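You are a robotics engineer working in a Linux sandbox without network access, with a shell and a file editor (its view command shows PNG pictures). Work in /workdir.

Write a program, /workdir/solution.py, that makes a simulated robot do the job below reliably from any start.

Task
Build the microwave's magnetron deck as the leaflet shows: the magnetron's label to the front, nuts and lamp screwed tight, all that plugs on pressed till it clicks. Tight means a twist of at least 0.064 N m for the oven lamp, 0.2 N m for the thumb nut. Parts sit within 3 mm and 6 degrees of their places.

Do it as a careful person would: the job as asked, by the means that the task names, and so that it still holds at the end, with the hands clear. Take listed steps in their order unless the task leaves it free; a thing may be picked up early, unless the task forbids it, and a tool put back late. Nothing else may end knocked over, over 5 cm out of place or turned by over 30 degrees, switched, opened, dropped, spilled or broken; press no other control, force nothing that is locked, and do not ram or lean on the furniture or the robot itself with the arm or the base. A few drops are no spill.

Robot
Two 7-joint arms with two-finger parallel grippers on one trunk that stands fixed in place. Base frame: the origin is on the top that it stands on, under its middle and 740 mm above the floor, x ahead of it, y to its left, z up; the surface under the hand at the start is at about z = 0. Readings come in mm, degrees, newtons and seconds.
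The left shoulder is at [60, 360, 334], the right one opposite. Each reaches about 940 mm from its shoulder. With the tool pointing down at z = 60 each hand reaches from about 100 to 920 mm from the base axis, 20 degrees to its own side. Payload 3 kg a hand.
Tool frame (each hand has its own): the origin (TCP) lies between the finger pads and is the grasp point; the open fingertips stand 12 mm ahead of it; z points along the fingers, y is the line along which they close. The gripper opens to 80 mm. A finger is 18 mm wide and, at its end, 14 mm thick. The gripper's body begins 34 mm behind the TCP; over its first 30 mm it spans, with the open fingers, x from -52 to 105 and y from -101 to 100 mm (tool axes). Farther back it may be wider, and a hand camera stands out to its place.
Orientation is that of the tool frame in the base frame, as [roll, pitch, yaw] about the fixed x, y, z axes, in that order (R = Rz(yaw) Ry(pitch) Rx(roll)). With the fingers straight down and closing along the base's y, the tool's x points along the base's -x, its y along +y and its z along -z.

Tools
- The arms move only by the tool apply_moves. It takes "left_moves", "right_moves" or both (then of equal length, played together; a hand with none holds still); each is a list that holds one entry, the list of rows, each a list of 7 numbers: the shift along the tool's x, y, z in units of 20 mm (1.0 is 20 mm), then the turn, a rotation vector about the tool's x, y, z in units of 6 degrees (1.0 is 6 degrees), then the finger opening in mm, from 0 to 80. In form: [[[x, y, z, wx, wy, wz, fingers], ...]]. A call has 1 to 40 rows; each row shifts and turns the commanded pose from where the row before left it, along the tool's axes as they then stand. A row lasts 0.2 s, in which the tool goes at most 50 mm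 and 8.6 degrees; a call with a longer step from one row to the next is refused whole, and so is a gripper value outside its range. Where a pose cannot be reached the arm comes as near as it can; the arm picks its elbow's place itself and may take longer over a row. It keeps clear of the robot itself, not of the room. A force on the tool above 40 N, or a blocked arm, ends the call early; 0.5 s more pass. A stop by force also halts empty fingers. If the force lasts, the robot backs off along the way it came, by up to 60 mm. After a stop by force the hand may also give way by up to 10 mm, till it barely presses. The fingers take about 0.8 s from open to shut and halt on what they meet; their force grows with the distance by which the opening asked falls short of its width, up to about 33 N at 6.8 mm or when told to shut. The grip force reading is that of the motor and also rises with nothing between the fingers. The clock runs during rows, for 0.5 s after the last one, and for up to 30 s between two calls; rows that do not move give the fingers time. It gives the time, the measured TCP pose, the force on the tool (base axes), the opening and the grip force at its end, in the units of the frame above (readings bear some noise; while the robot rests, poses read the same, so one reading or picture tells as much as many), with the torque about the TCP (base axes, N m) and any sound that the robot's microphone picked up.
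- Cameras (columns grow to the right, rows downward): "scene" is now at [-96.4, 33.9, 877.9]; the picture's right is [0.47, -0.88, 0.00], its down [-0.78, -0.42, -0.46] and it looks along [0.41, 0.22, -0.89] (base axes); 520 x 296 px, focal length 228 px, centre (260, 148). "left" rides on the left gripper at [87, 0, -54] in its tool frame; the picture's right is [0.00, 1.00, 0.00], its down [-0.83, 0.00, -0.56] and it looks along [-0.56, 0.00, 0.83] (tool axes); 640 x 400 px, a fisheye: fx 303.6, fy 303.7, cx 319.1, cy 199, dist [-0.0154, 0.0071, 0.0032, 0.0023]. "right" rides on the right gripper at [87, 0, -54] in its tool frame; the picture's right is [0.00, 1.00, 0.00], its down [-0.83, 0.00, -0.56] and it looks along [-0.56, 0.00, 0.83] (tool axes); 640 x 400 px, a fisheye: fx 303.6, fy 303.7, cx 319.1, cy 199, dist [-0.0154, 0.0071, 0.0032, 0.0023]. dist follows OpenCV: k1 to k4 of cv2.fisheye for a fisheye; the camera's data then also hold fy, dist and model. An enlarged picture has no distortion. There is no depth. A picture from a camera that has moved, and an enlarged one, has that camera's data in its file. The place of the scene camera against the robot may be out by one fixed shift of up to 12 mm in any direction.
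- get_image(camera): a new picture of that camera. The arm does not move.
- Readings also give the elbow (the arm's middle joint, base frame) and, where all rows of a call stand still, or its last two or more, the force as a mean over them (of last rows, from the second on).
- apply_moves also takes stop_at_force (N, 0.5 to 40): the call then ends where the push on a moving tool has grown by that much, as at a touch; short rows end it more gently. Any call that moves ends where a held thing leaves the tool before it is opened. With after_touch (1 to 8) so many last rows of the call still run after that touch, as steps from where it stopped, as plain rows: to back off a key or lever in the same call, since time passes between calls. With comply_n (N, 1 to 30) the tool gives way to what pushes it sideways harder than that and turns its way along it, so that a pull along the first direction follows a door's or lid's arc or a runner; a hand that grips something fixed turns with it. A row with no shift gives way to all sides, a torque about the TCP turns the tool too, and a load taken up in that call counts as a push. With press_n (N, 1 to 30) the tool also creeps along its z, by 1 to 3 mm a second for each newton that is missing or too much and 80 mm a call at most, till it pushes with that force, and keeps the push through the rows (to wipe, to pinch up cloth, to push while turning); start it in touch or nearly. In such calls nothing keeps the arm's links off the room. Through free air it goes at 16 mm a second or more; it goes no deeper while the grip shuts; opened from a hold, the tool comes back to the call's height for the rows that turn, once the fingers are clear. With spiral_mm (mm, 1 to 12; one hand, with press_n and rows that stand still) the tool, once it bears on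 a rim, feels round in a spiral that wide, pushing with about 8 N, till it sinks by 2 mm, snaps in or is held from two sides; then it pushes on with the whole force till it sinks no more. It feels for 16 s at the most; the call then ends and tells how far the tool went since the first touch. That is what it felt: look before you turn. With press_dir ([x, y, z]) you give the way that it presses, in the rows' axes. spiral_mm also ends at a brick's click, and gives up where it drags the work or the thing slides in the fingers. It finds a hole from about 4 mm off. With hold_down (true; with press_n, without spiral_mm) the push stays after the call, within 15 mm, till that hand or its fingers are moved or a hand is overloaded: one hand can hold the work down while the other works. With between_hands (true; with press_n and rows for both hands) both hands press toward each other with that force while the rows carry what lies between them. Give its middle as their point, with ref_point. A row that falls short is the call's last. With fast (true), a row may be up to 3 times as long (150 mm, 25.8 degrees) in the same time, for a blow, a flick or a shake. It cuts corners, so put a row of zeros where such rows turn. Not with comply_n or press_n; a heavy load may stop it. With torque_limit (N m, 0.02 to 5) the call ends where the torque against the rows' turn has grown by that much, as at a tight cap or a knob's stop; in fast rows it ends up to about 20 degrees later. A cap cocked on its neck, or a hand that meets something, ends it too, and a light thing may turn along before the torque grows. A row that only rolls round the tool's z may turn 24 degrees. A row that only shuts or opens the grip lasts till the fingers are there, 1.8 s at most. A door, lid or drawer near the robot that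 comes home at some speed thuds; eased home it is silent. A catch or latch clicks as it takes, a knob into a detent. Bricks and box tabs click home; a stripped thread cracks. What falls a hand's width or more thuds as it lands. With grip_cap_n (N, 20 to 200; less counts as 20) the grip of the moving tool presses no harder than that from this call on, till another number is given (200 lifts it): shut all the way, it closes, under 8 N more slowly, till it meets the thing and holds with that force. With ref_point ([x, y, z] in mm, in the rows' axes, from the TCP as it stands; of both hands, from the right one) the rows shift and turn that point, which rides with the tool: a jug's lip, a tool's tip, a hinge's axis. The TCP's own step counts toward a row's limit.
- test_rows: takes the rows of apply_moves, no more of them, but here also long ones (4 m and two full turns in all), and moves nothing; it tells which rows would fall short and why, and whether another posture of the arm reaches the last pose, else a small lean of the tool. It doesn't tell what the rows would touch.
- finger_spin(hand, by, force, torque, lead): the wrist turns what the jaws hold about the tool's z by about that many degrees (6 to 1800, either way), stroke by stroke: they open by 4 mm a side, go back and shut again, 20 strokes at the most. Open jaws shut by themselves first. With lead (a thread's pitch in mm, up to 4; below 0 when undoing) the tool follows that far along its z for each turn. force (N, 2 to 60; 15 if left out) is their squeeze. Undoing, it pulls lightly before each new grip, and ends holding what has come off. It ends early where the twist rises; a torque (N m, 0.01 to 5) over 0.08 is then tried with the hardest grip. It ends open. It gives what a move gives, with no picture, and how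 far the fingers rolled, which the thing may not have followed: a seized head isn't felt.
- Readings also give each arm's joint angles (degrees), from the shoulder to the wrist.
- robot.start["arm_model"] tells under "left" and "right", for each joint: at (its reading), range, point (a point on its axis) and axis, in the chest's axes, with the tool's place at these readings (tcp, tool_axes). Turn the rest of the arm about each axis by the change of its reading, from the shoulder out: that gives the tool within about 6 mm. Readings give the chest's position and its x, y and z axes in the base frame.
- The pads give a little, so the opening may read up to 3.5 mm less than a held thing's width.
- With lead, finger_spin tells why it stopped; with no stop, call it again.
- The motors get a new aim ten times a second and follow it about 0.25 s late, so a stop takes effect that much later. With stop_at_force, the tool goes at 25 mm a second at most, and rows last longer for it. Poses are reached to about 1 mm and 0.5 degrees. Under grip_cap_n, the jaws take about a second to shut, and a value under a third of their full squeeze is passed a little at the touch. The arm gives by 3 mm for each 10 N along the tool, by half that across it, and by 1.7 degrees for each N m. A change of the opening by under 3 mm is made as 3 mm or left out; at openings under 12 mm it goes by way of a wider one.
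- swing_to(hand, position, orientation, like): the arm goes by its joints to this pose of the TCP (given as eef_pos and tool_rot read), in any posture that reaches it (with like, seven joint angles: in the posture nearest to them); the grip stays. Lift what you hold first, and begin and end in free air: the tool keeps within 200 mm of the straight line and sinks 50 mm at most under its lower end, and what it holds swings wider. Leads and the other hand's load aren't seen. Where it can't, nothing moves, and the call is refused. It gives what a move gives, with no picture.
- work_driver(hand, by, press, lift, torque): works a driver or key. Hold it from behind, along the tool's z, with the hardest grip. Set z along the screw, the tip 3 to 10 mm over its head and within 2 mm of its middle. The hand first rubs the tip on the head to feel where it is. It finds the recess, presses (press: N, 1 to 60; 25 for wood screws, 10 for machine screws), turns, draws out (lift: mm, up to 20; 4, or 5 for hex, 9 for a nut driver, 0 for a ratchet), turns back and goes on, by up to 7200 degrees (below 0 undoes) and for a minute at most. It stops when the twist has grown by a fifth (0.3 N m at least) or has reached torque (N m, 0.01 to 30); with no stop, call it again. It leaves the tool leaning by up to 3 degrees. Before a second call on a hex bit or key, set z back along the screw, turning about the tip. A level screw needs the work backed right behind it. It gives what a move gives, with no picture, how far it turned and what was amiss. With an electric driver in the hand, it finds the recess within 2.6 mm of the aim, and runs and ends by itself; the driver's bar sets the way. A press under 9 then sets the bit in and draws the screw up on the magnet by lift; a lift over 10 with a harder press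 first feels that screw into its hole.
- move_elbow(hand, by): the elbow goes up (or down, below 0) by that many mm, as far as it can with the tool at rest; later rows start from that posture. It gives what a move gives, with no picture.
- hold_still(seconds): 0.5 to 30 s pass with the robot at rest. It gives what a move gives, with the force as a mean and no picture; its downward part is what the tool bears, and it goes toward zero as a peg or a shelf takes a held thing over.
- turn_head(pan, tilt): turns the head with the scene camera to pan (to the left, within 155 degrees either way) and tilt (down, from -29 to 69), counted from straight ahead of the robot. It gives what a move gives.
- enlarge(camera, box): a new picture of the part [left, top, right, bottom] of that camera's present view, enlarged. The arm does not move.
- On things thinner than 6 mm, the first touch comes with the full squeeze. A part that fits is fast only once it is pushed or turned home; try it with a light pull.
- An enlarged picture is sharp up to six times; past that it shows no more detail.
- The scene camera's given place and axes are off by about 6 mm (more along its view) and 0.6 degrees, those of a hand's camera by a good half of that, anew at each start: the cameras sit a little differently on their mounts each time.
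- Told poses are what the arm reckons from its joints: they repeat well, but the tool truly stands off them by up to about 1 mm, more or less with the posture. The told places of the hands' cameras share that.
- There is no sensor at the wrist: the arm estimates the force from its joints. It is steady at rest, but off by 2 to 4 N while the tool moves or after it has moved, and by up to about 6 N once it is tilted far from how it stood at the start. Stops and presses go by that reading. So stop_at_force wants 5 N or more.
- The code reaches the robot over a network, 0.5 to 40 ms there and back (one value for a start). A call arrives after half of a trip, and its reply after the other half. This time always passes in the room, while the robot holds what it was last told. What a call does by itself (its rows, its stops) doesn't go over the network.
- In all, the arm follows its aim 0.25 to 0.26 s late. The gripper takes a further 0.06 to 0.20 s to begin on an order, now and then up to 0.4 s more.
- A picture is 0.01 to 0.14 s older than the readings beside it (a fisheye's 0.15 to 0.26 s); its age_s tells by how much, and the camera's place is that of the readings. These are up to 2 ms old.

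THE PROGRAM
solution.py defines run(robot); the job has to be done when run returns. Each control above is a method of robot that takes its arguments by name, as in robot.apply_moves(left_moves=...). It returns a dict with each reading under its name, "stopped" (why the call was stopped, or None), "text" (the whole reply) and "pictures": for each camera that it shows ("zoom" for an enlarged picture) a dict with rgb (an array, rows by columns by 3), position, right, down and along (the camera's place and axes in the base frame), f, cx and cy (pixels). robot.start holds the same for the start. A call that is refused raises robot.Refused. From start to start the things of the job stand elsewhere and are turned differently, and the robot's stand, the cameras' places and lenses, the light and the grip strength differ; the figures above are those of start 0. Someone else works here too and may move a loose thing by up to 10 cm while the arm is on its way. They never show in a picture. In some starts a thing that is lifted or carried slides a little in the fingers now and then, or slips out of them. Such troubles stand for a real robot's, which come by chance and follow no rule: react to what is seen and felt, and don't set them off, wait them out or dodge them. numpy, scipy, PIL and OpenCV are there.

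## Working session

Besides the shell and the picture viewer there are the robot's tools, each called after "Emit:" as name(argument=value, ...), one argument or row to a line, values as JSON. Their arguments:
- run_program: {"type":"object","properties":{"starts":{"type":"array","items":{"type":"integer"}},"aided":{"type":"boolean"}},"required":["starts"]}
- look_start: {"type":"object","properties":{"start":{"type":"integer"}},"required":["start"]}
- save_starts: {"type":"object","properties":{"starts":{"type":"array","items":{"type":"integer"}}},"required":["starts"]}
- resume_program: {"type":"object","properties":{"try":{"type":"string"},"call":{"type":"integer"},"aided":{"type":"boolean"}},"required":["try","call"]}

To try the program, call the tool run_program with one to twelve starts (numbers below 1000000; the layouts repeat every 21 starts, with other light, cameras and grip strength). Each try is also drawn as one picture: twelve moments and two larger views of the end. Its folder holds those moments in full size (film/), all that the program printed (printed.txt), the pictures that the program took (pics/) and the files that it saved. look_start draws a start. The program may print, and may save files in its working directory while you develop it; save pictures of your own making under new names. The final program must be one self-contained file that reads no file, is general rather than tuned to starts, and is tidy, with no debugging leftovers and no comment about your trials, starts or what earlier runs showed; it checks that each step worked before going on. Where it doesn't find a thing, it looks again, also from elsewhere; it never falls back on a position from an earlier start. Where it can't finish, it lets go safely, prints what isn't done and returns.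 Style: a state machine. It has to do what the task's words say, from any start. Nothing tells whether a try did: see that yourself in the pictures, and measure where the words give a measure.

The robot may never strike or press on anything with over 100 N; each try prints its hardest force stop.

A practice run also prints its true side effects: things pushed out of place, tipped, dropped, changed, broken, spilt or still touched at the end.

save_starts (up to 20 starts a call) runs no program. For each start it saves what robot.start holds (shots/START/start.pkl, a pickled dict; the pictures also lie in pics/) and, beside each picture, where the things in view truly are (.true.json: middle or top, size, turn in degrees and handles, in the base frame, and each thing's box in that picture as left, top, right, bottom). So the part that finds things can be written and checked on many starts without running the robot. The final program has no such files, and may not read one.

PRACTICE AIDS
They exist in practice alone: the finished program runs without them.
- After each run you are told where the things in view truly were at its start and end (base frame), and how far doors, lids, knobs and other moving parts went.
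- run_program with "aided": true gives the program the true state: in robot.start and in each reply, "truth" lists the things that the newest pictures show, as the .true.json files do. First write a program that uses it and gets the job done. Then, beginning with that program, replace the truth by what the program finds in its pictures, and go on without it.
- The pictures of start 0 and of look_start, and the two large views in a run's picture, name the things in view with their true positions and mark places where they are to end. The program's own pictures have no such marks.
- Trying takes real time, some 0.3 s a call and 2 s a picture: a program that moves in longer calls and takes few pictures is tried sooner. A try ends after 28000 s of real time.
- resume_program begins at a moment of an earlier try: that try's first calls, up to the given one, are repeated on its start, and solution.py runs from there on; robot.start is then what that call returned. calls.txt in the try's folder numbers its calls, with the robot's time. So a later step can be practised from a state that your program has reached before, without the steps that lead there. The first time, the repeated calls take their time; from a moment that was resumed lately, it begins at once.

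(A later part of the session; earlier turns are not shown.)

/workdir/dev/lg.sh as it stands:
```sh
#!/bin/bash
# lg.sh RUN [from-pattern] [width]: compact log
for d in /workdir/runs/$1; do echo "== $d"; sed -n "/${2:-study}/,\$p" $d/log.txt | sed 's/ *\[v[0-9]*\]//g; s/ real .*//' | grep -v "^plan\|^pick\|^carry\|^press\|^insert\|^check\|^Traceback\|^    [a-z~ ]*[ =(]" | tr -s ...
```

```bash
cd /workdir/dev; cat /tmp/m1.txt; for k in 13 8 5 12; do echo "== $k"; sed -n '/^screw/,$p' ../runs/023_start$k/log.txt | sed 's/ *\[v[0-9]*\]//g; s/reach /r/; s/bite /b/; s/rows /w/; s/dwell /d/; s/None//g; s/\.0,/,/g' | tr -s ' '| cut -c1-110 | head -42; done; grep -n "40 N" ../runs/023_start8/texts.txt | cut -c1-250
```

```text
y    0 |  16 r 18/ 28  |  14 r-18/ 44  |  14 r-18/ 56  |  13 r-24/ 68  |  11 r 32/ 76 
y   50 |  81 r  0/  4  |  32 r  7/ 12  |  16 r-18/ 36  |  13 r-24/ 60  |  13 r 24/ 48 
y  100 |     none      |  82 r  0/  4  |  33 r  7/ 12  |  24 r-18/ 20  |  16 r-24/ 40 
y  150 |     none      |     none      |  48 l  7/ 12F |  38 r  7/ 12  |  23 r 13/ 20 
y  200 |     none      |     none      |  49 l  7/ 12F |  34 l-32/ 16  |  23 l-24/ 44F
y  240 |     none      |  40 l 32/ 12  |  27 l 32/ 24  |  24 l-32/ 32  |  21 l-32/ 32 
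y  280 |  26 l 32/ 28  |  22 l 32/ 32  |  20 l-32/ 36  |  18 l-32/ 40  |  16 l 32/ 44 
== 13
screw 2 nut t=344.80 real 510 cpu 84
 stroke 12.5 right lean -18 span 60.0 open 34.5 way 2
 base 0.35 0.47 [-1.1 0.9 0.5] [-0.03 -0.04 -0.32]
 base 0.38 0.40 [0.1 0.7 0.3] [ 0.06 -0.01 0.09]
([243, 167, 57.0], 59, 0)
27.5
n 1 r7 b1.5 w3 d0 [ 1. -0. 1.] [ 0.5 -0.3 0.2] ([243, 168, 56.0], -12, 0)
n 1 r7 b1.5 w3 d0 [ 2. -2. -1.] [ 0.2 0.2 -0.1] ([243, 168, 56.0], -90, 0)
n 2 r7 b1.5 w3 d0 [ 2. -0. -0.] [-0.6 0.1 0.1] ([243, 168, 56.0], 129, 0)
n 2 r7 b3 w3 d0 [ 2. -1. 1.] [0.4 0.5 0. ] ([243, 168, 55.0], -30, 0)
n 2 r7 b1.5 w2 d0 [-0. -1. -0.] [ 0.2 0.2 -0.4] ([243, 168, 55.0], -174, 0)
n 2 r7 b3 w2 d0 [ 0. -1. -1.] [-0. -0.4 0.3] ([243, 168, 54.0], 27, 0)
n 2 r7 b1.5 w3 d1 [ 2. -2. 2.] [-0.1 -0.1 0.4] ([243, 168, 54.0], -107, 0)
n 2 r7 b0.7 w3 d0 [ 3. -1. 0.] [0.1 0.1 0.1] ([243, 168, 54.0], 147, 0)
n 3 r3 b1.5 w1 d0 [ 2. -3. 0.] [ 0.3 -0.1 0.3] ([243, 168, 54.0], 75, 0)
n 3 r3 b3 w1 d0 [ 1. -2. -0.] [-0.2 -0. -0.8] ([243, 168, 53.0], -21, 0)
n 3 r3 b1.5 w2 d0 [ 2. -1. -2.] [0.3 0.3 0.1] ([243, 168, 53.0], -92, 0)
n 3 r3 b3 w2 d0 [ 2. -2. -0.] [-0.6 -0.3 -0.4] ([243, 168, 53.0], -163, 0)
n 3 r3 b2 w1 d1 [ 2. -2. 1.] [-0.1 -0.2 -0.3] ([243, 168, 53.0], 105, 0)
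n 3 r2 b2 w1 d1 [ 1. -1. 1.] [ 0.7 -0.1 0.1] ([243, 168, 52.0], 56, 0)
n 3 r2 b2 w2 d0 [ 1. -2. -1.] [-0.1 -0.1 0.1] ([243, 168, 52.0], 11, 0)
n 2 r7 b2 w3 d0 [-1. -1. -2.] [ 0.6 0.1 -0.7] ([243, 168, 52.0], -139, 0)
n 2 r7 b2 w3 d0 [ 4. -1. -0.] [-0.3 -0. 0.3] ([243, 168, 52.0], 67, 0)
n 2 r7 b2 w3 d0 [ 0. -0. 0.] [ 0.5 0.3 -0.2] ([243, 168, 51.0], -84, 0)
n 2 r7 b2 w3 d0 [ 3. -2. 0.] [-0.7 -0.1 0.2] ([243, 168, 51.0], 126, 0)
n 2 r7 b2 w3 d0 [ 2. -3. 1.] [0.3 0.1 0. ] ([243, 168, 51.0], 54, 0)
n 2 r7 b2 w3 d0 [ 0. -1. 1.] [-0.1 0.1 -0.4] ([243, 168, 50.0], 50, 0)
n 2 r7 b3 w3 d0 [ 3. -2. -1.] [ 0.6 0.1 -0.3] ([243, 168, 50.0], 45, 0)
n 2 r7 b4 w3 d0 [ 2. -1. -0.] [-0.3 -0.3 0.6] ([243, 168, 50.0], 42, 0)
5 t 0.16 0.28 ang 4.6 False ([243, 167, 50.0], 37, 0)
5 t 0.06 0.05 ang 2.5 True ([243, 167, 50.0], 35, 0)
5 t 0.08 0.36 ang 4.1 False ([243, 167, 50.0], 31, 0)
5 t -0.07 -0.08 ang 2.4 True ([243, 167, 50.0], 31, 0)
5 t 0.14 -0.06 ang 3.0 True ([243, 167, 50.0], 30, 0)
5 t 0.27 0.17 ang 4.1 False ([243, 167, 50.0], 29, 0)
5 t 0.12 -0.29 ang 2.8 True ([243, 167, 50.0], 30, 0)
5 t 0.06 -0.08 ang 3.6 True ([243, 167, 50.0], 30, 0)
12 t 0.08 -0.15 ang 7.2 True ([243, 167, 50.0], 29, 0)
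12 t -0.01 -0.07 ang 7.4 True ([243, 167, 50.0], 29, 0)
12 t 0.19 -0.11 ang 8.7 True ([243, 167, 50.0], 28, 0)
12 t 0.04 -0.16 ang 10.6 True ([243, 167, 50.0], 27, 0)
check 2 nut t=550.60 real 866 cpu 86
== 8
screw 3 nut t=435.40 real 644 cpu 80
 stroke 7.4 left lean 0 span 90.0 open 34.5 way 2
 base 0.84 0.84 [-0.6 0. 0.4] [-0.02 0.03 -0.03]
 base 0.86 0.87 [-0.6 0. 0.2] [-0.01 0.02 -0.04]
([241, -105, 40.0], -170, 0)
27.2
n 1 r7 b1.5 w3 d0 [1. 0. 0.] [ 0.1 -0.2 -0. ] ([241, -105, 40.0], 118, 0)
n 1 r7 b1.5 w3 d0 [-2. 1. -1.] [ 0.4 -0.6 -0.5] ([241, -105, 40.0], 57, 0)
n 2 r7 b1.5 w3 d0 [-1. -1. -0.] [ 0.3 -0.1 0.8] ([241, -105, 40.0], -70, 0)
n 2 r7 b3 w3 d0 [-2. -1. 0.] [-0.1 -0.2 -0.5] ([241, -105, 39.0], 144, 0)
n 2 r7 b1.5 w2 d0 [-1. -2. 0.] [ 0.2 0. -0.2] ([241, -105, 39.0], -5, 0)
n 2 r7 b3 w2 d0 [-0. -1. 0.] [-0.4 0.1 0.5] ([241, -105, 38.0], -156, 0)
n 2 r7 b1.5 w3 d1 [-1. -1. -0.] [ 0.5 0. -0.5] ([241, -105, 38.0], 56, 0)
n 2 r7 b0.7 w3 d0 [ 0. 0. -1.] [0.2 0. 0.4] ([241, -105, 38.0], -63, 0)
n 3 r3 b1.5 w1 d0 [-1. 1. 1.] [ 0.1 -0.5 0.3] ([241, -105, 37.0], -154, 0)
n 3 r3 b3 w1 d0 [-0. 0. -0.] [-0.7 0.1 -0.5] ([241, -105, 37.0], 128, 0)
n 3 r3 b1.5 w2 d0 [-1. -0. -0.] [ 0.5 0. -0. ] ([241, -105, 37.0], 81, 0)
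n 3 r3 b3 w2 d0 [-1. -1. 1.] [-0.5 0.2 -0.2] ([241, -105, 37.0], 0, 0)
n 3 r3 b2 w1 d1 [1. 0. 0.] [ 0. -0.1 0.8] ([241, -105, 37.0], -66, 0)
n 3 r2 b2 w1 d1 [-0. 0. -0.] [-0.1 -0.1 0.2] ([241, -105, 37.0], -118, 0)
n 3 r2 b2 w2 d0 [-0. -0. 0.] [0.9 0. 0.2] ([241, -105, 37.0], -147, 0)
n 2 r7 b2 w3 d0 [-0. 1. -0.] [-0.4 0. -0.1] ([241, -105, 36.0], 56, 0)
n 2 r7 b2 w3 d0 [-1. 1. 0.] [ 0. -0.4 -0. ] ([241, -105, 36.0], -92, 0)
n 2 r7 b2 w3 d0 [ 0. -2. 1.] [0.8 0.1 0.2] ([241, -105, 35.0], 138, 0)
n 2 r7 b2 w3 d0 [-0. -1. 0.] [-0.8 0.2 -0.5] ([241, -105, 35.0], -5, 0)
n 2 r7 b2 w3 d0 [-1. -0. 0.] [-0.1 0.1 0.5] ([241, -105, 35.0], -144, 0)
n 2 r7 b2 w3 d0 [-1. 2. 1.] [ 0.5 -0.3 -0.7] ([241, -104, 34.0], 179, 0)
n 2 r7 b3 w3 d0 [-1. 0. -0.] [ 0. -0.3 0.8] ([240, -104, 34.0], 178, 0)
n 2 r7 b4 w3 d0 [-1. 1. 0.] [ 0. 0.1 -0.3] ([240, -104, 34.0], 176, 0)
5 t 0.00 -0.07 ang 4.6 False ([240, -104, 34.0], 176, 0)
5 t -0.10 -0.05 ang 4.9 False ([240, -104, 34.0], 176, 0)
5 t -0.10 0.11 ang 4.9 False ([240, -104, 34.0], 176, 0)
5 t 0.00 0.28 ang 4.7 False ([239, -104, 34.0], 176, 0)
5 t 0.02 -0.01 ang 5.1 False ([239, -104, 34.0], 176, 0)
5 t 0.02 0.21 ang 5.1 False ([239, -104, 34.0], 176, 0)
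5 t -0.04 0.12 ang 5.1 False ([239, -104, 34.0], 176, 0)
5 t -0.12 0.08 ang 4.9 False ([239, -104, 34.0], 176, 0)
12 t -0.06 0.09 ang 11.7 False ([239, -104, 34.0], 174, 0)
12 t -0.14 0.12 ang 12.0 False ([239, -104, 34.0], 174, 0)
12 t -0.04 -0.03 ang 11.9 False ([239, -104, 34.0], 173, 0)
12 t 0.02 0.01 ang 12.1 False ([239, -104, 34.0], 173, 0)
check 3 nut t=640.20 real 1030 cpu 82
== 5
screw 0 lamp t=199.80 real 342 cpu 46
 stroke 7.1 right lean 0 span 105.0 open 34 way 2
 base 0.69 0.68 [-1.6 0.9 0.3] [ 0.04 -0.01 0.14]
 base 0.67 0.68 [-1.6 1.1 0.4] [ 0.01 -0.04 0.14]

27.4
n 1 r7 b1.5 w3 d0 [2. 1. 2.] [0.5 0.4 0.3] 
n 1 r7 b1.5 w3 d0 [0. 0. 0.] [ 0. 0.2 -0. ] 
n 2 r7 b1.5 w3 d0 [ 0. -1. 1.] [-0.4 -0. -0.1] 
n 2 r7 b3 w3 d0 [ 1. -1. 1.] [ 0. 0.3 -0.4] 
n 2 r7 b1.5 w2 d0 [ 1. -1. 2.] [-0.3 0.1 0.4] 
n 2 r7 b3 w2 d0 [-0. -1. 2.] [-0.1 -0. -0. ] 
n 2 r7 b1.5 w3 d1 [0. 2. 1.] [-0.2 -0. 0.1] 
n 2 r7 b0.7 w3 d0 [ 0. -1. 2.] [-0.1 0.1 -0.4] 
n 3 r3 b1.5 w1 d0 [1. 0. 1.] [-0.4 -0. -0. ] 
n 3 r3 b3 w1 d0 [-2. -0. 1.] [ 0.1 0.2 -0. ] 
n 3 r3 b1.5 w2 d0 [-0. 0. 1.] [-0.8 -0.2 -0.3] 
n 3 r3 b3 w2 d0 [-1. 1. 1.] [0.4 0.2 0.3] 
n 3 r3 b2 w1 d1 [1. 2. 0.] [ 0. -0. -0.3] 
n 3 r2 b2 w1 d1 [ 1. -1. 2.] [-0.2 0.4 -0.2] 
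n 3 r2 b2 w2 d0 [ 2. -0. 1.] [0. 0.6 0.2] 
n 2 r7 b2 w3 d0 [-0. 1. 2.] [-0.3 -0.7 -0. ] 
n 2 r7 b2 w3 d0 [-0. -0. 1.] [ 0.2 0.2 -0.2] 
n 2 r7 b2 w3 d0 [1. 0. 2.] [ 0. -0.1 0.2] 
n 2 r7 b2 w3 d0 [-0. -2. 2.] [-0.2 0.2 0.1] 
n 2 r7 b2 w3 d0 [0. 1. 1.] [-0.1 -0.4 -0.3] 
n 2 r7 b2 w3 d0 [ 2. -0. 1.] [-0.1 0.4 -0.1] 
n 2 r7 b3 w3 d0 [2. 1. 2.] [-0.3 0.1 -0. ] 
n 2 r7 b4 w3 d0 [ 2. -1. 1.] [ 0.2 -0.1 0.3] 
5 t 0.15 0.07 ang 0.5 True 
5 t 0.10 0.06 ang 3.4 True 
5 t 0.04 -0.02 ang 1.7 True 
5 t -0.03 -0.11 ang 2.9 True 
5 t -0.02 0.03 ang 1.5 True 
5 t 0.11 0.03 ang 3.0 True 
5 t 0.08 0.05 ang 2.0 True 
5 t 0.18 0.01 ang 3.0 True 
12 t 0.11 0.09 ang 2.1 True 
12 t 0.15 0.08 ang 3.2 True 
12 t -0.01 -0.02 ang 3.9 True 
12 t 0.07 0.09 ang 4.5 True 
check 0 lamp t=396.80 real 589 cpu 48
== 12
screw 0 lamp t=200.80 real 377 cpu 85
 stroke 9.5 right lean 7 span 45.0 open 34 way 3
 base 0.65 0.65 [-0.9 -0.5 -0.5] [-0.03 -0.05 0.15]
 base 0.64 0.65 [-1. -0.4 -0.6] [ 0. -0.07 0.13]
([263, 340, 52.0], -75, 0)
27.4
n 1 r7 b1.5 w3 d0 [ 0. -0. -0.] [-0. -0.4 0.9] ([263, 340, 51.0], -168, 0)
n 1 r7 b1.5 w3 d0 [0. 0. 0.] [-0.1 0.7 -0.6] ([263, 340, 50.0], 94, 0)
n 2 r7 b1.5 w3 d0 [-0. 0. -0.] [ 0.4 -0.3 0.9] ([263, 340, 49.0], -65, 0)
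n 2 r7 b3 w3 d0 [ 0. 1. -2.] [-0. -0.1 0.1] ([263, 340, 47.0], 57, 0)
n 2 r7 b1.5 w2 d0 [ 0. -2. -1.] [0.2 0.3 0.6] ([263, 340, 45.0], -161, 0)
n 2 r7 b3 w2 d0 [ 2. 0. -0.] [-1.4 -0.1 0.3] ([263, 340, 44.0], -25, 0)
n 2 r7 b1.5 w3 d1 [ 1. 1. -0.] [ 0.5 0.6 -0.2] ([263, 340, 43.0], -63, 0)
n 2 r7 b0.7 w3 d0 [ 1. -1. -0.] [-0.7 -0.1 0.2] ([263, 340, 43.0], -63, 0)
n 3 r3 b1.5 w1 d0 [ 0. -0. -1.] [-0.2 -0.5 0.4] ([263, 340, 43.0], -64, 0)
n 3 r3 b3 w1 d0 [ 1. 0. -2.] [ 0.2 0.5 -0.4] ([263, 340, 43.0], -64, 0)
n 3 r3 b1.5 w2 d0 [ 0. 0. -1.] [-0.6 -0.2 0. ] ([263, 340, 43.0], -64, 0)
n 3 r3 b3 w2 d0 [-0. -1. -1.] [ 0.4 -0.1 -0.1] ([263, 340, 43.0], -64, 0)
n 3 r3 b2 w1 d1 [ 1. 1. -0.] [-0.1 -0.1 -0.4] ([263, 340, 43.0], -64, 0)
n 3 r2 b2 w1 d1 [ 0. -0. -1.] [-0.4 0.5 0.2] ([263, 340, 43.0], -64, 0)
n 3 r2 b2 w2 d0 [-0. -1. 0.] [ 0.5 -0.4 0. ] ([263, 340, 43.0], -64, 0)
n 2 r7 b2 w3 d0 [-0. 0. 1.] [-0.7 0.4 0.2] ([263, 340, 43.0], -64, 0)
n 2 r7 b2 w3 d0 [ 0. -1. -1.] [-0.3 0.1 0.1] ([263, 340, 43.0], -64, 0)
n 2 r7 b2 w3 d0 [ 0. -0. -1.] [0.1 0.1 0.6] ([263, 340, 43.0], -64, 0)
n 2 r7 b2 w3 d0 [ 1. -1. -1.] [-0.8 0.1 -0.5] ([263, 340, 43.0], -64, 0)
n 2 r7 b2 w3 d0 [ 0. -1. -0.] [-0.3 0.1 0.7] ([263, 340, 43.0], -64, 0)
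n 2 r7 b2 w3 d0 [ 0. 0. -0.] [0.3 0.3 0.3] ([263, 340, 43.0], -64, 0)
n 2 r7 b3 w3 d0 [-0. 1. -1.] [-0.7 0.1 -0.4] ([263, 340, 43.0], -65, 0)
n 2 r7 b4 w3 d0 [ 0. 0. -0.] [-0.5 0.2 1.1] ([263, 340, 43.0], -69, 0)
5 t -0.04 0.09 ang 4.7 False ([263, 340, 43.0], -74, 0)
5 t 0.08 -0.11 ang 2.4 True ([263, 340, 43.0], -73, 0)
5 t 0.05 -0.08 ang 2.0 True ([263, 340, 43.0], -74, 0)
5 t -0.01 -0.06 ang 2.8 True ([263, 340, 43.0], -74, 0)
5 t 0.07 -0.02 ang 2.2 True ([263, 340, 43.0], -73, 0)
5 t -0.17 -0.13 ang 1.1 True ([263, 340, 43.0], -74, 0)
5 t 0.02 -0.09 ang 2.1 True ([263, 340, 43.0], -73, 0)
5 t -0.08 -0.01 ang 2.6 True ([263, 340, 43.0], -73, 0)
12 t 0.05 -0.03 ang 3.9 True ([263, 340, 43.0], -72, 0)
12 t -0.20 0.05 ang 3.8 True ([263, 340, 43.0], -72, 0)
12 t -0.02 -0.07 ang 4.4 True ([263, 340, 43.0], -73, 0)
12 t -0.13 -0.23 ang 3.2 True ([263, 340, 43.0], -72, 0)
check 0 lamp t=407.90 real 638 cpu 87
150:248.40 apply_moves {'grip_cap_n': 200} | stops so far: 1, the hardest at 40 N / stopped in row 1 (right hand): the force on the tool passed its limit at 40 N (the readings are from after the stop); the commanded pose is now the measured one
151:250.30 apply_moves {'stop_at_force': 20} | stops so far: 1, the hardest at 40 N
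152:251.60 apply_moves {} | stops so far: 1, the hardest at 40 N
154:257.60 apply_moves {} | stops so far: 1, the hardest at 40 N
156:262.90 apply_moves {} | stops so far: 1, the hardest at 40 N
157:265.10 swing_to {'hand': 'right'} | stops so far: 1, the hardest at 40 N
158:266.10 hold_still {'seconds': 0.5} | stops so far: 1, the hardest at 40 N
161:268.20 apply_moves {'stop_at_force': 10} | stops so far: 1, the hardest at 40 N
162:269.20 hold_still {'seconds': 0.5} | stops so far: 1, the hardest at 40 N
166:270.40 apply_moves {'stop_at_force': 10} | stops so far: 1, the hardest at 40 N
167:272.10 apply_moves {'stop_at_force': 8.0} | stops so far: 1, the hardest at 40 N / stopped in row 6 (right hand): the force on the tool changed by as much as was asked; the commanded pose now lies on the row's line, as far along as the tool got
168:273.20 apply_moves {} | stops so far: 1, the hardest at 40 N
169:274.20 hold_still {'seconds': 0.5} | stops so far: 1, the hardest at 40 N
173:275.60 apply_moves {'stop_at_force': 10} | stops so far: 1, the hardest at 40 N
174:277.20 apply_moves {'stop_at_force': 8.0} | stops so far: 1, the hardest at 40 N / stopped in row 5 (right hand): the force on the tool changed by as much as was asked; the commanded pose now lies on the row's line, as far along as the tool got
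175:283.30 apply_moves {'press_n': 12, 'press_dir': [0.21814324139654256, -0.006813128944238314, 0.9758929795356655], 'spiral_mm': 3} | the right tool went since the first touch: [-2.0, -0.4, -30.9] / stops so far: 1, the hardest at 40 N / stopped in
176:284.40 apply_moves {} | stops so far: 1, the hardest at 40 N
177:286.60 apply_moves {} | stops so far: 1, the hardest at 40 N
178:287.60 hold_still {'seconds': 0.5} | stops so far: 1, the hardest at 40 N
180:288.80 apply_moves {} | stops so far: 1, the hardest at 40 N
181:289.80 hold_still {'seconds': 0.5} | stops so far: 1, the hardest at 40 N
183:294.60 swing_to {'hand': 'right'} | stops so far: 1, the hardest at 40 N
184:296.30 swing_to {'hand': 'right'} | stops so far: 1, the hardest at 40 N
185:297.90 apply_moves {} | stops so far: 1, the hardest at 40 N
186:298.90 hold_still {'seconds': 0.5} | stops so far: 1, the hardest at 40 N
188:304.30 swing_to {'hand': 'right'} | stops so far: 1, the hardest at 40 N
189:305.30 hold_still {'seconds': 0.5} | stops so far: 1, the hardest at 40 N
191:309.40 swing_to {'hand': 'right'} | stops so far: 1, the hardest at 40 N
192:312.20 swing_to {'hand': 'right'} | stops so far: 1, the hardest at 40 N
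193:314.10 swing_to {'hand': 'left'} | stops so far: 1, the hardest at 40 N
194:315.50 swing_to {'hand': 'left'} | stops so far: 1, the hardest at 40 N
195:318.20 swing_to {'hand': 'left'} | stops so far: 1, the hardest at 40 N
196:320.10 apply_moves {} | stops so far: 1, the hardest at 40 N
197:321.10 hold_still {'seconds': 0.5} | stops so far: 1, the hardest at 40 N
200:324.40 apply_moves {'stop_at_force': 10} | stops so far: 1, the hardest at 40 N
201:325.50 hold_still {'seconds': 0.5} | stops so far: 1, the hardest at 40 N
204:326.40 apply_moves {'stop_at_force': 10} | stops so far: 1, the hardest at 40 N
205:328.00 apply_moves {'stop_at_force': 10} | stops so far: 1, the hardest at 40 N
206:329.30 apply_moves {'grip_cap_n': 200} | stops so far: 1, the hardest at 40 N
207:330.90 apply_moves {'stop_at_force': 20} | stops so far: 1, the hardest at 40 N
208:333.10 apply_moves {} | stops so far: 1, the hardest at 40 N
209:334.70 swing_to {'hand': 'left'} | stops so far: 1, the hardest at 40 N
210:336.30 swing_to {'hand': 'left'} | stops so far: 1, the hardest at 40 N
211:337.40 hold_still {'seconds': 0.5} | stops so far: 1, the hardest at 40 N
214:340.90 apply_moves {'stop_at_force': 10} | stops so far: 1, the hardest at 40 N
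215:341.90 hold_still {'seconds': 0.5} | stops so far: 1, the hardest at 40 N
219:343.30 apply_moves {'stop_at_force': 10} | stops so far: 1, the hardest at 40 N
220:348.20 apply_moves {'stop_at_force': 8.0} | stops so far: 1, the hardest at 40 N
221:350.20 apply_moves {} | stops so far: 1, the hardest at 40 N
222:351.90 apply_moves {} | stops so far: 1, the hardest at 40 N
223:352.90 hold_still {'seconds': 0.5} | stops so far: 1, the hardest at 40 N
225:354.90 apply_moves {} | stops so far: 1, the hardest at 40 N
226:356.00 hold_still {'seconds': 0.5} | stops so far: 1, the hardest at 40 N
228:360.00 swing_to {'hand': 'left'} | stops so far: 1, the hardest at 40 N
229:361.60 swing_to {'hand': 'left'} | stops so far: 1, the hardest at 40 N
230:362.70 apply_moves {} | stops so far: 1, the hardest at 40 N
231:363.70 hold_still {'seconds': 0.5} | stops so far: 1, the hardest at 40 N
233:367.50 swing_to {'hand': 'left'} | stops so far: 1, the hardest at 40 N
234:369.00 swing_to {'hand': 'left'} | stops so far: 1, the hardest at 40 N
235:370.60 swing_to {'hand': 'left'} | stops so far: 1, the hardest at 40 N
236:372.30 swing_to {'hand': 'left'} | stops so far: 1, the hardest at 40 N
237:373.80 swing_to {'hand': 'right'} | stops so far: 1, the hardest at 40 N
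238:375.30 swing_to {'hand': 'right'} | stops so far: 1, the hardest at 40 N
239:376.30 hold_still {'seconds': 0.5} | stops so far: 1, the hardest at 40 N
241:384.10 swing_to {'hand': 'right'} | stops so far: 1, the hardest at 40 N
242:385.60 swing_to {'hand': 'right'} | stops so far: 1, the hardest at 40 N
243:388.90 swing_to {'hand': 'left'} | stops so far: 1, the hardest at 40 N
244:391.20 swing_to {'hand': 'left'} | stops so far: 1, the hardest at 40 N
245:394.10 swing_to {'hand': 'left'} | stops so far: 1, the hardest at 40 N
247:399.60 apply_moves {} | stops so far: 1, the hardest at 40 N
248:400.90 apply_moves {} | stops so far: 1, the hardest at 40 N
249:401.90 hold_still {'seconds': 0.5} | stops so far: 1, the hardest at 40 N
252:404.00 apply_moves {'stop_at_force': 10} | stops so far: 1, the hardest at 40 N
253:405.10 hold_still {'seconds': 0.5} | stops so far: 1, the hardest at 40 N
256:406.00 apply_moves {'stop_at_force': 10} | stops so far: 1, the hardest at 40 N
257:408.00 apply_moves {'stop_at_force': 10} | stops so far: 1, the hardest at 40 N
258:409.30 apply_moves {'grip_cap_n': 200} | stops so far: 1, the hardest at 40 N
259:410.80 apply_moves {'stop_at_force': 20} | stops so far: 1, the hardest at 40 N
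260:412.40 apply_moves {} | stops so far: 1, the hardest at 40 N
262:416.10 apply_moves {} | stops so far: 1, the hardest at 40 N
263:418.90 swing_to {'hand': 'left'} | stops so far: 1, the hardest at 40 N
264:419.90 hold_still {'seconds': 0.5} | stops so far: 1, the hardest at 40 N
267:423.50 apply_moves {'stop_at_force': 10} | stops so far: 1, the hardest at 40 N
268:424.50 hold_still {'seconds': 0.5} | stops so far: 1, the hardest at 40 N
272:425.80 apply_moves {'stop_at_force': 10} | stops so far: 1, the hardest at 40 N
273:428.90 apply_moves {'stop_at_force': 8.0} | stops so far: 1, the hardest at 40 N / stopped in row 13 (left hand): the force on the tool changed by as much as was asked; the commanded pose now lies on the row's line, as far along as the tool got
274:430.10 apply_moves {} | stops so far: 1, the hardest at 40 N
275:431.40 apply_moves {} | stops so far: 1, the hardest at 40 N
276:432.40 hold_still {'seconds': 0.5} | stops so far: 1, the hardest at 40 N
278:434.40 apply_moves {} | stops so far: 1, the hardest at 40 N
279:435.40 hold_still {'seconds': 0.5} | stops so far: 1, the hardest at 40 N
281:439.50 swing_to {'hand': 'left'} | stops so far: 1, the hardest at 40 N
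282:440.70 apply_moves {} | stops so far: 1, the hardest at 40 N
283:441.70 hold_still {'seconds': 0.5} | stops so far: 1, the hardest at 40 N
286:444.80 apply_moves {'stop_at_force': 10} | stops so far: 1, the hardest at 40 N
287:445.80 hold_still {'seconds': 0.5} | stops so far: 1, the hardest at 40 N
290:446.80 apply_moves {'stop_at_force': 10} | stops so far: 1, the hardest at 40 N
291:448.30 apply_moves {'stop_at_force': 10} | stops so far: 1, the hardest at 40 N
293:450.30 apply_moves {} | stops so far: 1, the hardest at 40 N
294:451.30 hold_still {'seconds': 0.5} | stops so far: 1, the hardest at 40 N
296:452.50 apply_moves {} | stops so far: 1, the hardest at 40 N
297:455.10 apply_moves {} | stops so far: 1, the hardest at 40 N
298:456.10 hold_still {'seconds': 0.5} | stops so far: 1, the hardest at 40 N
300:458.70 apply_moves {} | stops so far: 1, the hardest at 40 N
301:459.70 hold_still {'seconds': 0.5} | stops so far: 1, the hardest at 40 N
303:463.90 apply_moves {} | stops so far: 1, the hardest at 40 N
304:464.90 hold_still {'seconds': 0.5} | stops so far: 1, the hardest at 40 N
306:469.10 apply_moves {} | stops so far: 1, the hardest at 40 N
307:470.10 hold_still {'seconds': 0.5} | stops so far: 1, the hardest at 40 N
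309:473.50 apply_moves {} | stops so far: 1, the hardest at 40 N
310:474.60 hold_still {'seconds': 0.5} | stops so far: 1, the hardest at 40 N
312:478.00 apply_moves {} | stops so far: 1, the hardest at 40 N
313:479.00 hold_still {'seconds': 0.5} | stops so far: 1, the hardest at 40 N
315:484.80 apply_moves {} | stops so far: 1, the hardest at 40 N
316:485.80 hold_still {'seconds': 0.5} | stops so far: 1, the hardest at 40 N
318:490.00 apply_moves {} | stops so far: 1, the hardest at 40 N
319:491.10 hold_still {'seconds': 0.5} | stops so far: 1, the hardest at 40 N
321:494.40 apply_moves {} | stops so far: 1, the hardest at 40 N
322:495.50 hold_still {'seconds': 0.5} | stops so far: 1, the hardest at 40 N
324:498.90 apply_moves {} | stops so far: 1, the hardest at 40 N
325:499.90 hold_still {'seconds': 0.5} | stops so far: 1, the hardest at 40 N
327:504.50 apply_moves {} | stops so far: 1, the hardest at 40 N
328:505.50 hold_still {'seconds': 0.5} | stops so far: 1, the hardest at 40 N
330:510.10 apply_moves {} | stops so far: 1, the hardest at 40 N
331:511.10 hold_still {'seconds': 0.5} | stops so far: 1, the hardest at 40 N
333:516.90 apply_moves {} | stops so far: 1, the hardest at 40 N
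334:517.90 hold_still {'seconds': 0.5} | stops so far: 1, the hardest at 40 N
336:523.70 apply_moves {} | stops so far: 1, the hardest at 40 N
337:524.80 hold_still {'seconds': 0.5} | stops so far: 1, the hardest at 40 N
339:529.30 apply_moves {} | stops so far: 1, the hardest at 40 N
340:530.40 hold_still {'seconds': 0.5} | stops so far: 1, the hardest at 40 N
342:534.50 apply_moves {} | stops so far: 1, the hardest at 40 N
343:535.60 hold_still {'seconds': 0.5} | stops so far: 1, the hardest at 40 N
345:539.80 apply_moves {} | stops so far: 1, the hardest at 40 N
346:540.80 hold_still {'seconds': 0.5} | stops so far: 1, the hardest at 40 N
348:545.00 apply_moves {} | stops so far: 1, the hardest at 40 N
349:546.00 hold_still {'seconds': 0.5} | stops so far: 1, the hardest at 40 N
351:550.20 apply_moves {} | stops so far: 1, the hardest at 40 N
352:551.20 hold_still {'seconds': 0.5} | stops so far: 1, the hardest at 40 N
354:555.40 apply_moves {} | stops so far: 1, the hardest at 40 N
355:556.50 hold_still {'seconds': 0.5} | stops so far: 1, the hardest at 40 N
357:560.60 apply_moves {} | stops so far: 1, the hardest at 40 N
358:561.70 hold_still {'seconds': 0.5} | stops so far: 1, the hardest at 40 N
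360:565.90 apply_moves {} | stops so far: 1, the hardest at 40 N
361:566.90 hold_still {'seconds': 0.5} | stops so far: 1, the hardest at 40 N
363:571.10 apply_moves {} | stops so far: 1, the hardest at 40 N
364:572.10 hold_still {'seconds': 0.5} | stops so far: 1, the hardest at 40 N
366:573.30 apply_moves {} | stops so far: 1, the hardest at 40 N
367:575.20 apply_moves {'grip_cap_n': 200} | stops so far: 1, the hardest at 40 N
368:576.20 apply_moves {'torque_limit': 0.3} | stops so far: 1, the hardest at 40 N
369:577.10 apply_moves {} | stops so far: 1, the hardest at 40 N
370:578.10 hold_still {'seconds': 0.5} | stops so far: 1, the hardest at 40 N
372:580.10 apply_moves {'grip_cap_n': 200} | stops so far: 1, the hardest at 40 N
373:581.00 apply_moves {'torque_limit': 0.3} | stops so far: 1, the hardest at 40 N
374:582.00 apply_moves {} | stops so far: 1, the hardest at 40 N
375:583.00 hold_still {'seconds': 0.5} | stops so far: 1, the hardest at 40 N
377:584.40 apply_moves {'grip_cap_n': 200} | stops so far: 1, the hardest at 40 N
378:585.30 apply_moves {'torque_limit': 0.3} | stops so far: 1, the hardest at 40 N
379:586.70 apply_moves {} | stops so far: 1, the hardest at 40 N
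380:587.70 hold_still {'seconds': 0.5} | stops so far: 1, the hardest at 40 N
382:589.10 apply_moves {'grip_cap_n': 200} | stops so far: 1, the hardest at 40 N
383:590.00 apply_moves {'torque_limit': 0.3} | stops so far: 1, the hardest at 40 N
384:591.80 apply_moves {} | stops so far: 1, the hardest at 40 N
385:592.80 hold_still {'seconds': 0.5} | stops so far: 1, the hardest at 40 N
387:594.20 apply_moves {'grip_cap_n': 200} | stops so far: 1, the hardest at 40 N
388:595.10 apply_moves {'torque_limit': 0.3} | stops so far: 1, the hardest at 40 N
389:596.50 apply_moves {} | stops so far: 1, the hardest at 40 N
390:597.50 hold_still {'seconds': 0.5} | stops so far: 1, the hardest at 40 N
392:598.90 apply_moves {'grip_cap_n': 200} | stops so far: 1, the hardest at 40 N
393:599.80 apply_moves {'torque_limit': 0.3} | stops so far: 1, the hardest at 40 N
394:601.60 apply_moves {} | stops so far: 1, the hardest at 40 N
395:602.60 hold_still {'seconds': 0.5} | stops so far: 1, the hardest at 40 N
397:604.40 apply_moves {'grip_cap_n': 200} | stops so far: 1, the hardest at 40 N
398:605.30 apply_moves {'torque_limit': 0.3} | stops so far: 1, the hardest at 40 N
399:606.60 apply_moves {} | stops so far: 1, the hardest at 40 N
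400:607.70 hold_still {'seconds': 0.5} | stops so far: 1, the hardest at 40 N
402:609.50 apply_moves {'grip_cap_n': 200} | stops so far: 1, the hardest at 40 N
403:610.40 apply_moves {'torque_limit': 0.3} | stops so far: 1, the hardest at 40 N
404:612.20 apply_moves {} | stops so far: 1, the hardest at 40 N
405:613.20 hold_still {'seconds': 0.5} | stops so far: 1, the hardest at 40 N
407:615.20 apply_moves {'grip_cap_n': 200} | stops so far: 1, the hardest at 40 N
408:616.90 apply_moves {'torque_limit': 0.3} | stops so far: 1, the hardest at 40 N
409:618.70 apply_moves {} | stops so far: 1, the hardest at 40 N
410:619.70 hold_still {'seconds': 0.5} | stops so far: 1, the hardest at 40 N
412:621.70 apply_moves {'grip_cap_n': 200} | stops so far: 1, the hardest at 40 N
413:622.80 apply_moves {'torque_limit': 0.3} | stops so far: 1, the hardest at 40 N
414:624.70 apply_moves {} | stops so far: 1, the hardest at 40 N
415:625.70 hold_still {'seconds': 0.5} | stops so far: 1, the hardest at 40 N
417:627.70 apply_moves {'grip_cap_n': 200} | stops so far: 1, the hardest at 40 N
418:628.80 apply_moves {'torque_limit': 0.3} | stops so far: 1, the hardest at 40 N
419:630.70 apply_moves {} | stops so far: 1, the hardest at 40 N
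420:631.70 hold_still {'seconds': 0.5} | stops so far: 1, the hardest at 40 N
422:633.70 apply_moves {'grip_cap_n': 200} | stops so far: 1, the hardest at 40 N
423:634.80 apply_moves {'torque_limit': 0.3} | stops so far: 1, the hardest at 40 N
424:636.60 apply_moves {} | stops so far: 1, the hardest at 40 N
425:637.60 hold_still {'seconds': 0.5} | stops so far: 1, the hardest at 40 N
427:638.60 apply_moves {} | stops so far: 1, the hardest at 40 N
428:640.20 apply_moves {} | stops so far: 1, the hardest at 40 N
429:641.20 hold_still {'seconds': 0.5} | stops so far: 1, the hardest at 40 N
431:645.60 apply_moves {} | stops so far: 1, the hardest at 40 N
432:646.60 hold_still {'seconds': 0.5} | stops so far: 1, the hardest at 40 N
434:648.60 swing_to {'hand': 'left'} | stops so far: 1, the hardest at 40 N
435:650.80 swing_to {'hand': 'left'} | stops so far: 1, the hardest at 40 N
436:653.20 swing_to {'hand': 'left'} | stops so far: 1, the hardest at 40 N
437:654.00 swing_to {'hand': 'right'} | stops so far: 1, the hardest at 40 N
```

```bash
cd /workdir/dev; ./lg.sh 023_start8 study 150 | sed -n '1,48p' | cut -c1-150
```

```text
== /workdir/runs/023_start8
study 0 grommet t=99.60
 study 0.73 [1.7 1.3] [ 426. -457. 6.] [ 0. -0. 1.]
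 TRUE [ 426. -458. 6.] yaw 101.0 tilt 0 mine [-0.1 0.8 0. ] 
 plan 6.8 right lean 0 width 19 direct True open 33 33 way 2 2
 part 0.74 share 1.00 [ 0.5 -1.1 0.7] [1.4 0.1]
 part 0.77 share 1.00 [-0. -0.2 -0.2] [0.3 0. ]
 gripped 16.4 of 19.0 [0.5 0.3]
 in hand 0.36 (0.36, next 0.29) [-1.1 -0. -0.5] [ 0.3 -1.4 0. ] base 0.60 0.59 [ 1.4 -0.9 -0.1] [-0.01 0.02 -0.04]
 in hand 0.42 (0.36, next 0.42) [-1.3 -0.2 3.5] [ 0.6 -11.2 0.2] base 0.49 0.57 [ 1.4 0.4 -0. ] [ 0.03 0.06 -0.03]
 off [ 0. -0.6 34.9] [0. 0.1 0.1] down to 28.0 [0.1 1.3 1. ]
 in hand 0.55 (0.55, next 0.45) [-0.1 0.1 -0.3] [-0.4 0.4 -0.1] base 0.49 0.56 [ 1.4 0.4 -0. ] [ 0.03 0.06 -0.03]
 off [ 0. -0.4 35.8] [0.3 0. 0.1] down to 28.2 [0. 1.2 2. ]
 spiral to 15.2 [ 2. -0.3 15.1] [-0.7 0.6 0.7]
 pressed to 14.1 [-3. -0.5 8.7] False
 check 0.05 share 0.96 TRUE [ 241. -105. 18.] yaw 130.0 tilt 0 mine [ 6.3 1.4 14.2] 
 at [259.5 -80.8 97.1] [-1.2 0.4 -0.6]
SETBACK the grommet does not sit right
recover 0 grommet t=202.40
study 0 grommet t=202.40
 study 0.79 [14.4 0.2] [ 242. -105. 19.] [ 0. -0. 1.]
 base 0.71 0.69 [ 0.1 -0.8 0.1] [-0.03 -0.02 0.02]
 verdict [0.1 0.3 0.9] [0.1 0. 0. ] False
 TRUE [ 241. -105. 18.] yaw 130.0 tilt 0 mine [1.1 0.5 0.7] 
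study 1 grommet t=214.10
 study 0.75 [0.8 0.5] [ 67. -528. 7.] [0. 0. 1.]
 TRUE [ 66. -529. 6.] yaw -103.0 tilt 0 mine [1. 0.7 0.5] 
 plan 11.7 right lean -13 width 19 direct True open 33 33 way 2 2
 part 0.77 share 1.00 [ 1. -0. -0.3] [1. 0.1]
 part 0.78 share 1.00 [-0. 0.1 -0.1] [0.1 0.1]
 gripped 15.6 of 19.0 [2.3 0.3]
 REFUSED swing_to swing_to was refused: it found no way there; nothing moved [-16. 14. -29. 154. -84. -1. -86.] from [ -21. 25. -71. 161. -142. -28. -
 REFUSED swing_to swing_to was refused: it found no way there; nothing moved [ -11. 2. 13. 146. -27. 26. -102.] from [ 13. 26. -57. 146. -106. -16. -5
 in hand 0.13 (0.13, next 0.12) [ 0.9 -0.1 0.5] [ 0. -1.2 0.1] base 0.44 0.45 [-0.5 2.1 -1.1] [-0.08 0.06 -0.1 ]
 in hand 0.14 (0.14, next 0.11) [ 0.9 -0.1 0.6] [ 0.1 -1.5 0. ] base 0.52 0.39 [ 0.6 1. -0.2] [-0.16 0.01 -0.03]
 off [ 0.2 0.2 35. ] [ 0.1 0. -0. ] down to 31.4 [-0.4 0.9 0.9]
 in hand 0.14 (0.14, next 0.11) [ 0.7 -0.1 0.5] [ 0.2 -1.4 0. ] base 0.51 0.51 [ 0.6 1.1 -0.2] [-0.16 0.02 -0.03]
 off [ 0. 0.5 35.6] [-0.4 0.1 -0. ] down to 31.3 [-0.8 -0.2 1.2]
 spiral to 0.5 [-1.6 -0.5 0.5] [ 0.1 0. -0.4]
 check 0.80 share 0.88 base 0.54 0.64 [ 0.4 1.1 -0.7] [-0.01 -0.01 -0.1 ]
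 verdict [0.9 1.2 1. ] [-0.1 -0.1 0. ] False
 TRUE [ 378. -105. 18.] yaw -94.0 tilt 0 mine [ 1.1 -0. 0.8] 
study 2 motor t=289.80
 study 0.58 [1.1 0.5] [ 331. -343. 26.] [-0. 0. 1.]
 TRUE [ 330. -343. 27.] yaw -94.0 tilt 0 mine [ 1.1 -0.1 0. ] yaw -94
 plan 3.7 left lean 0 width 54 direct True open 68 68 way 2 2
 part 0.66 share 1.00 [-0.4 0.6 -0.6] [0.9 0.1]
 part 0.56 share 1.00 [-0.2 -0.2 0.1] [0.3 0.1]
```

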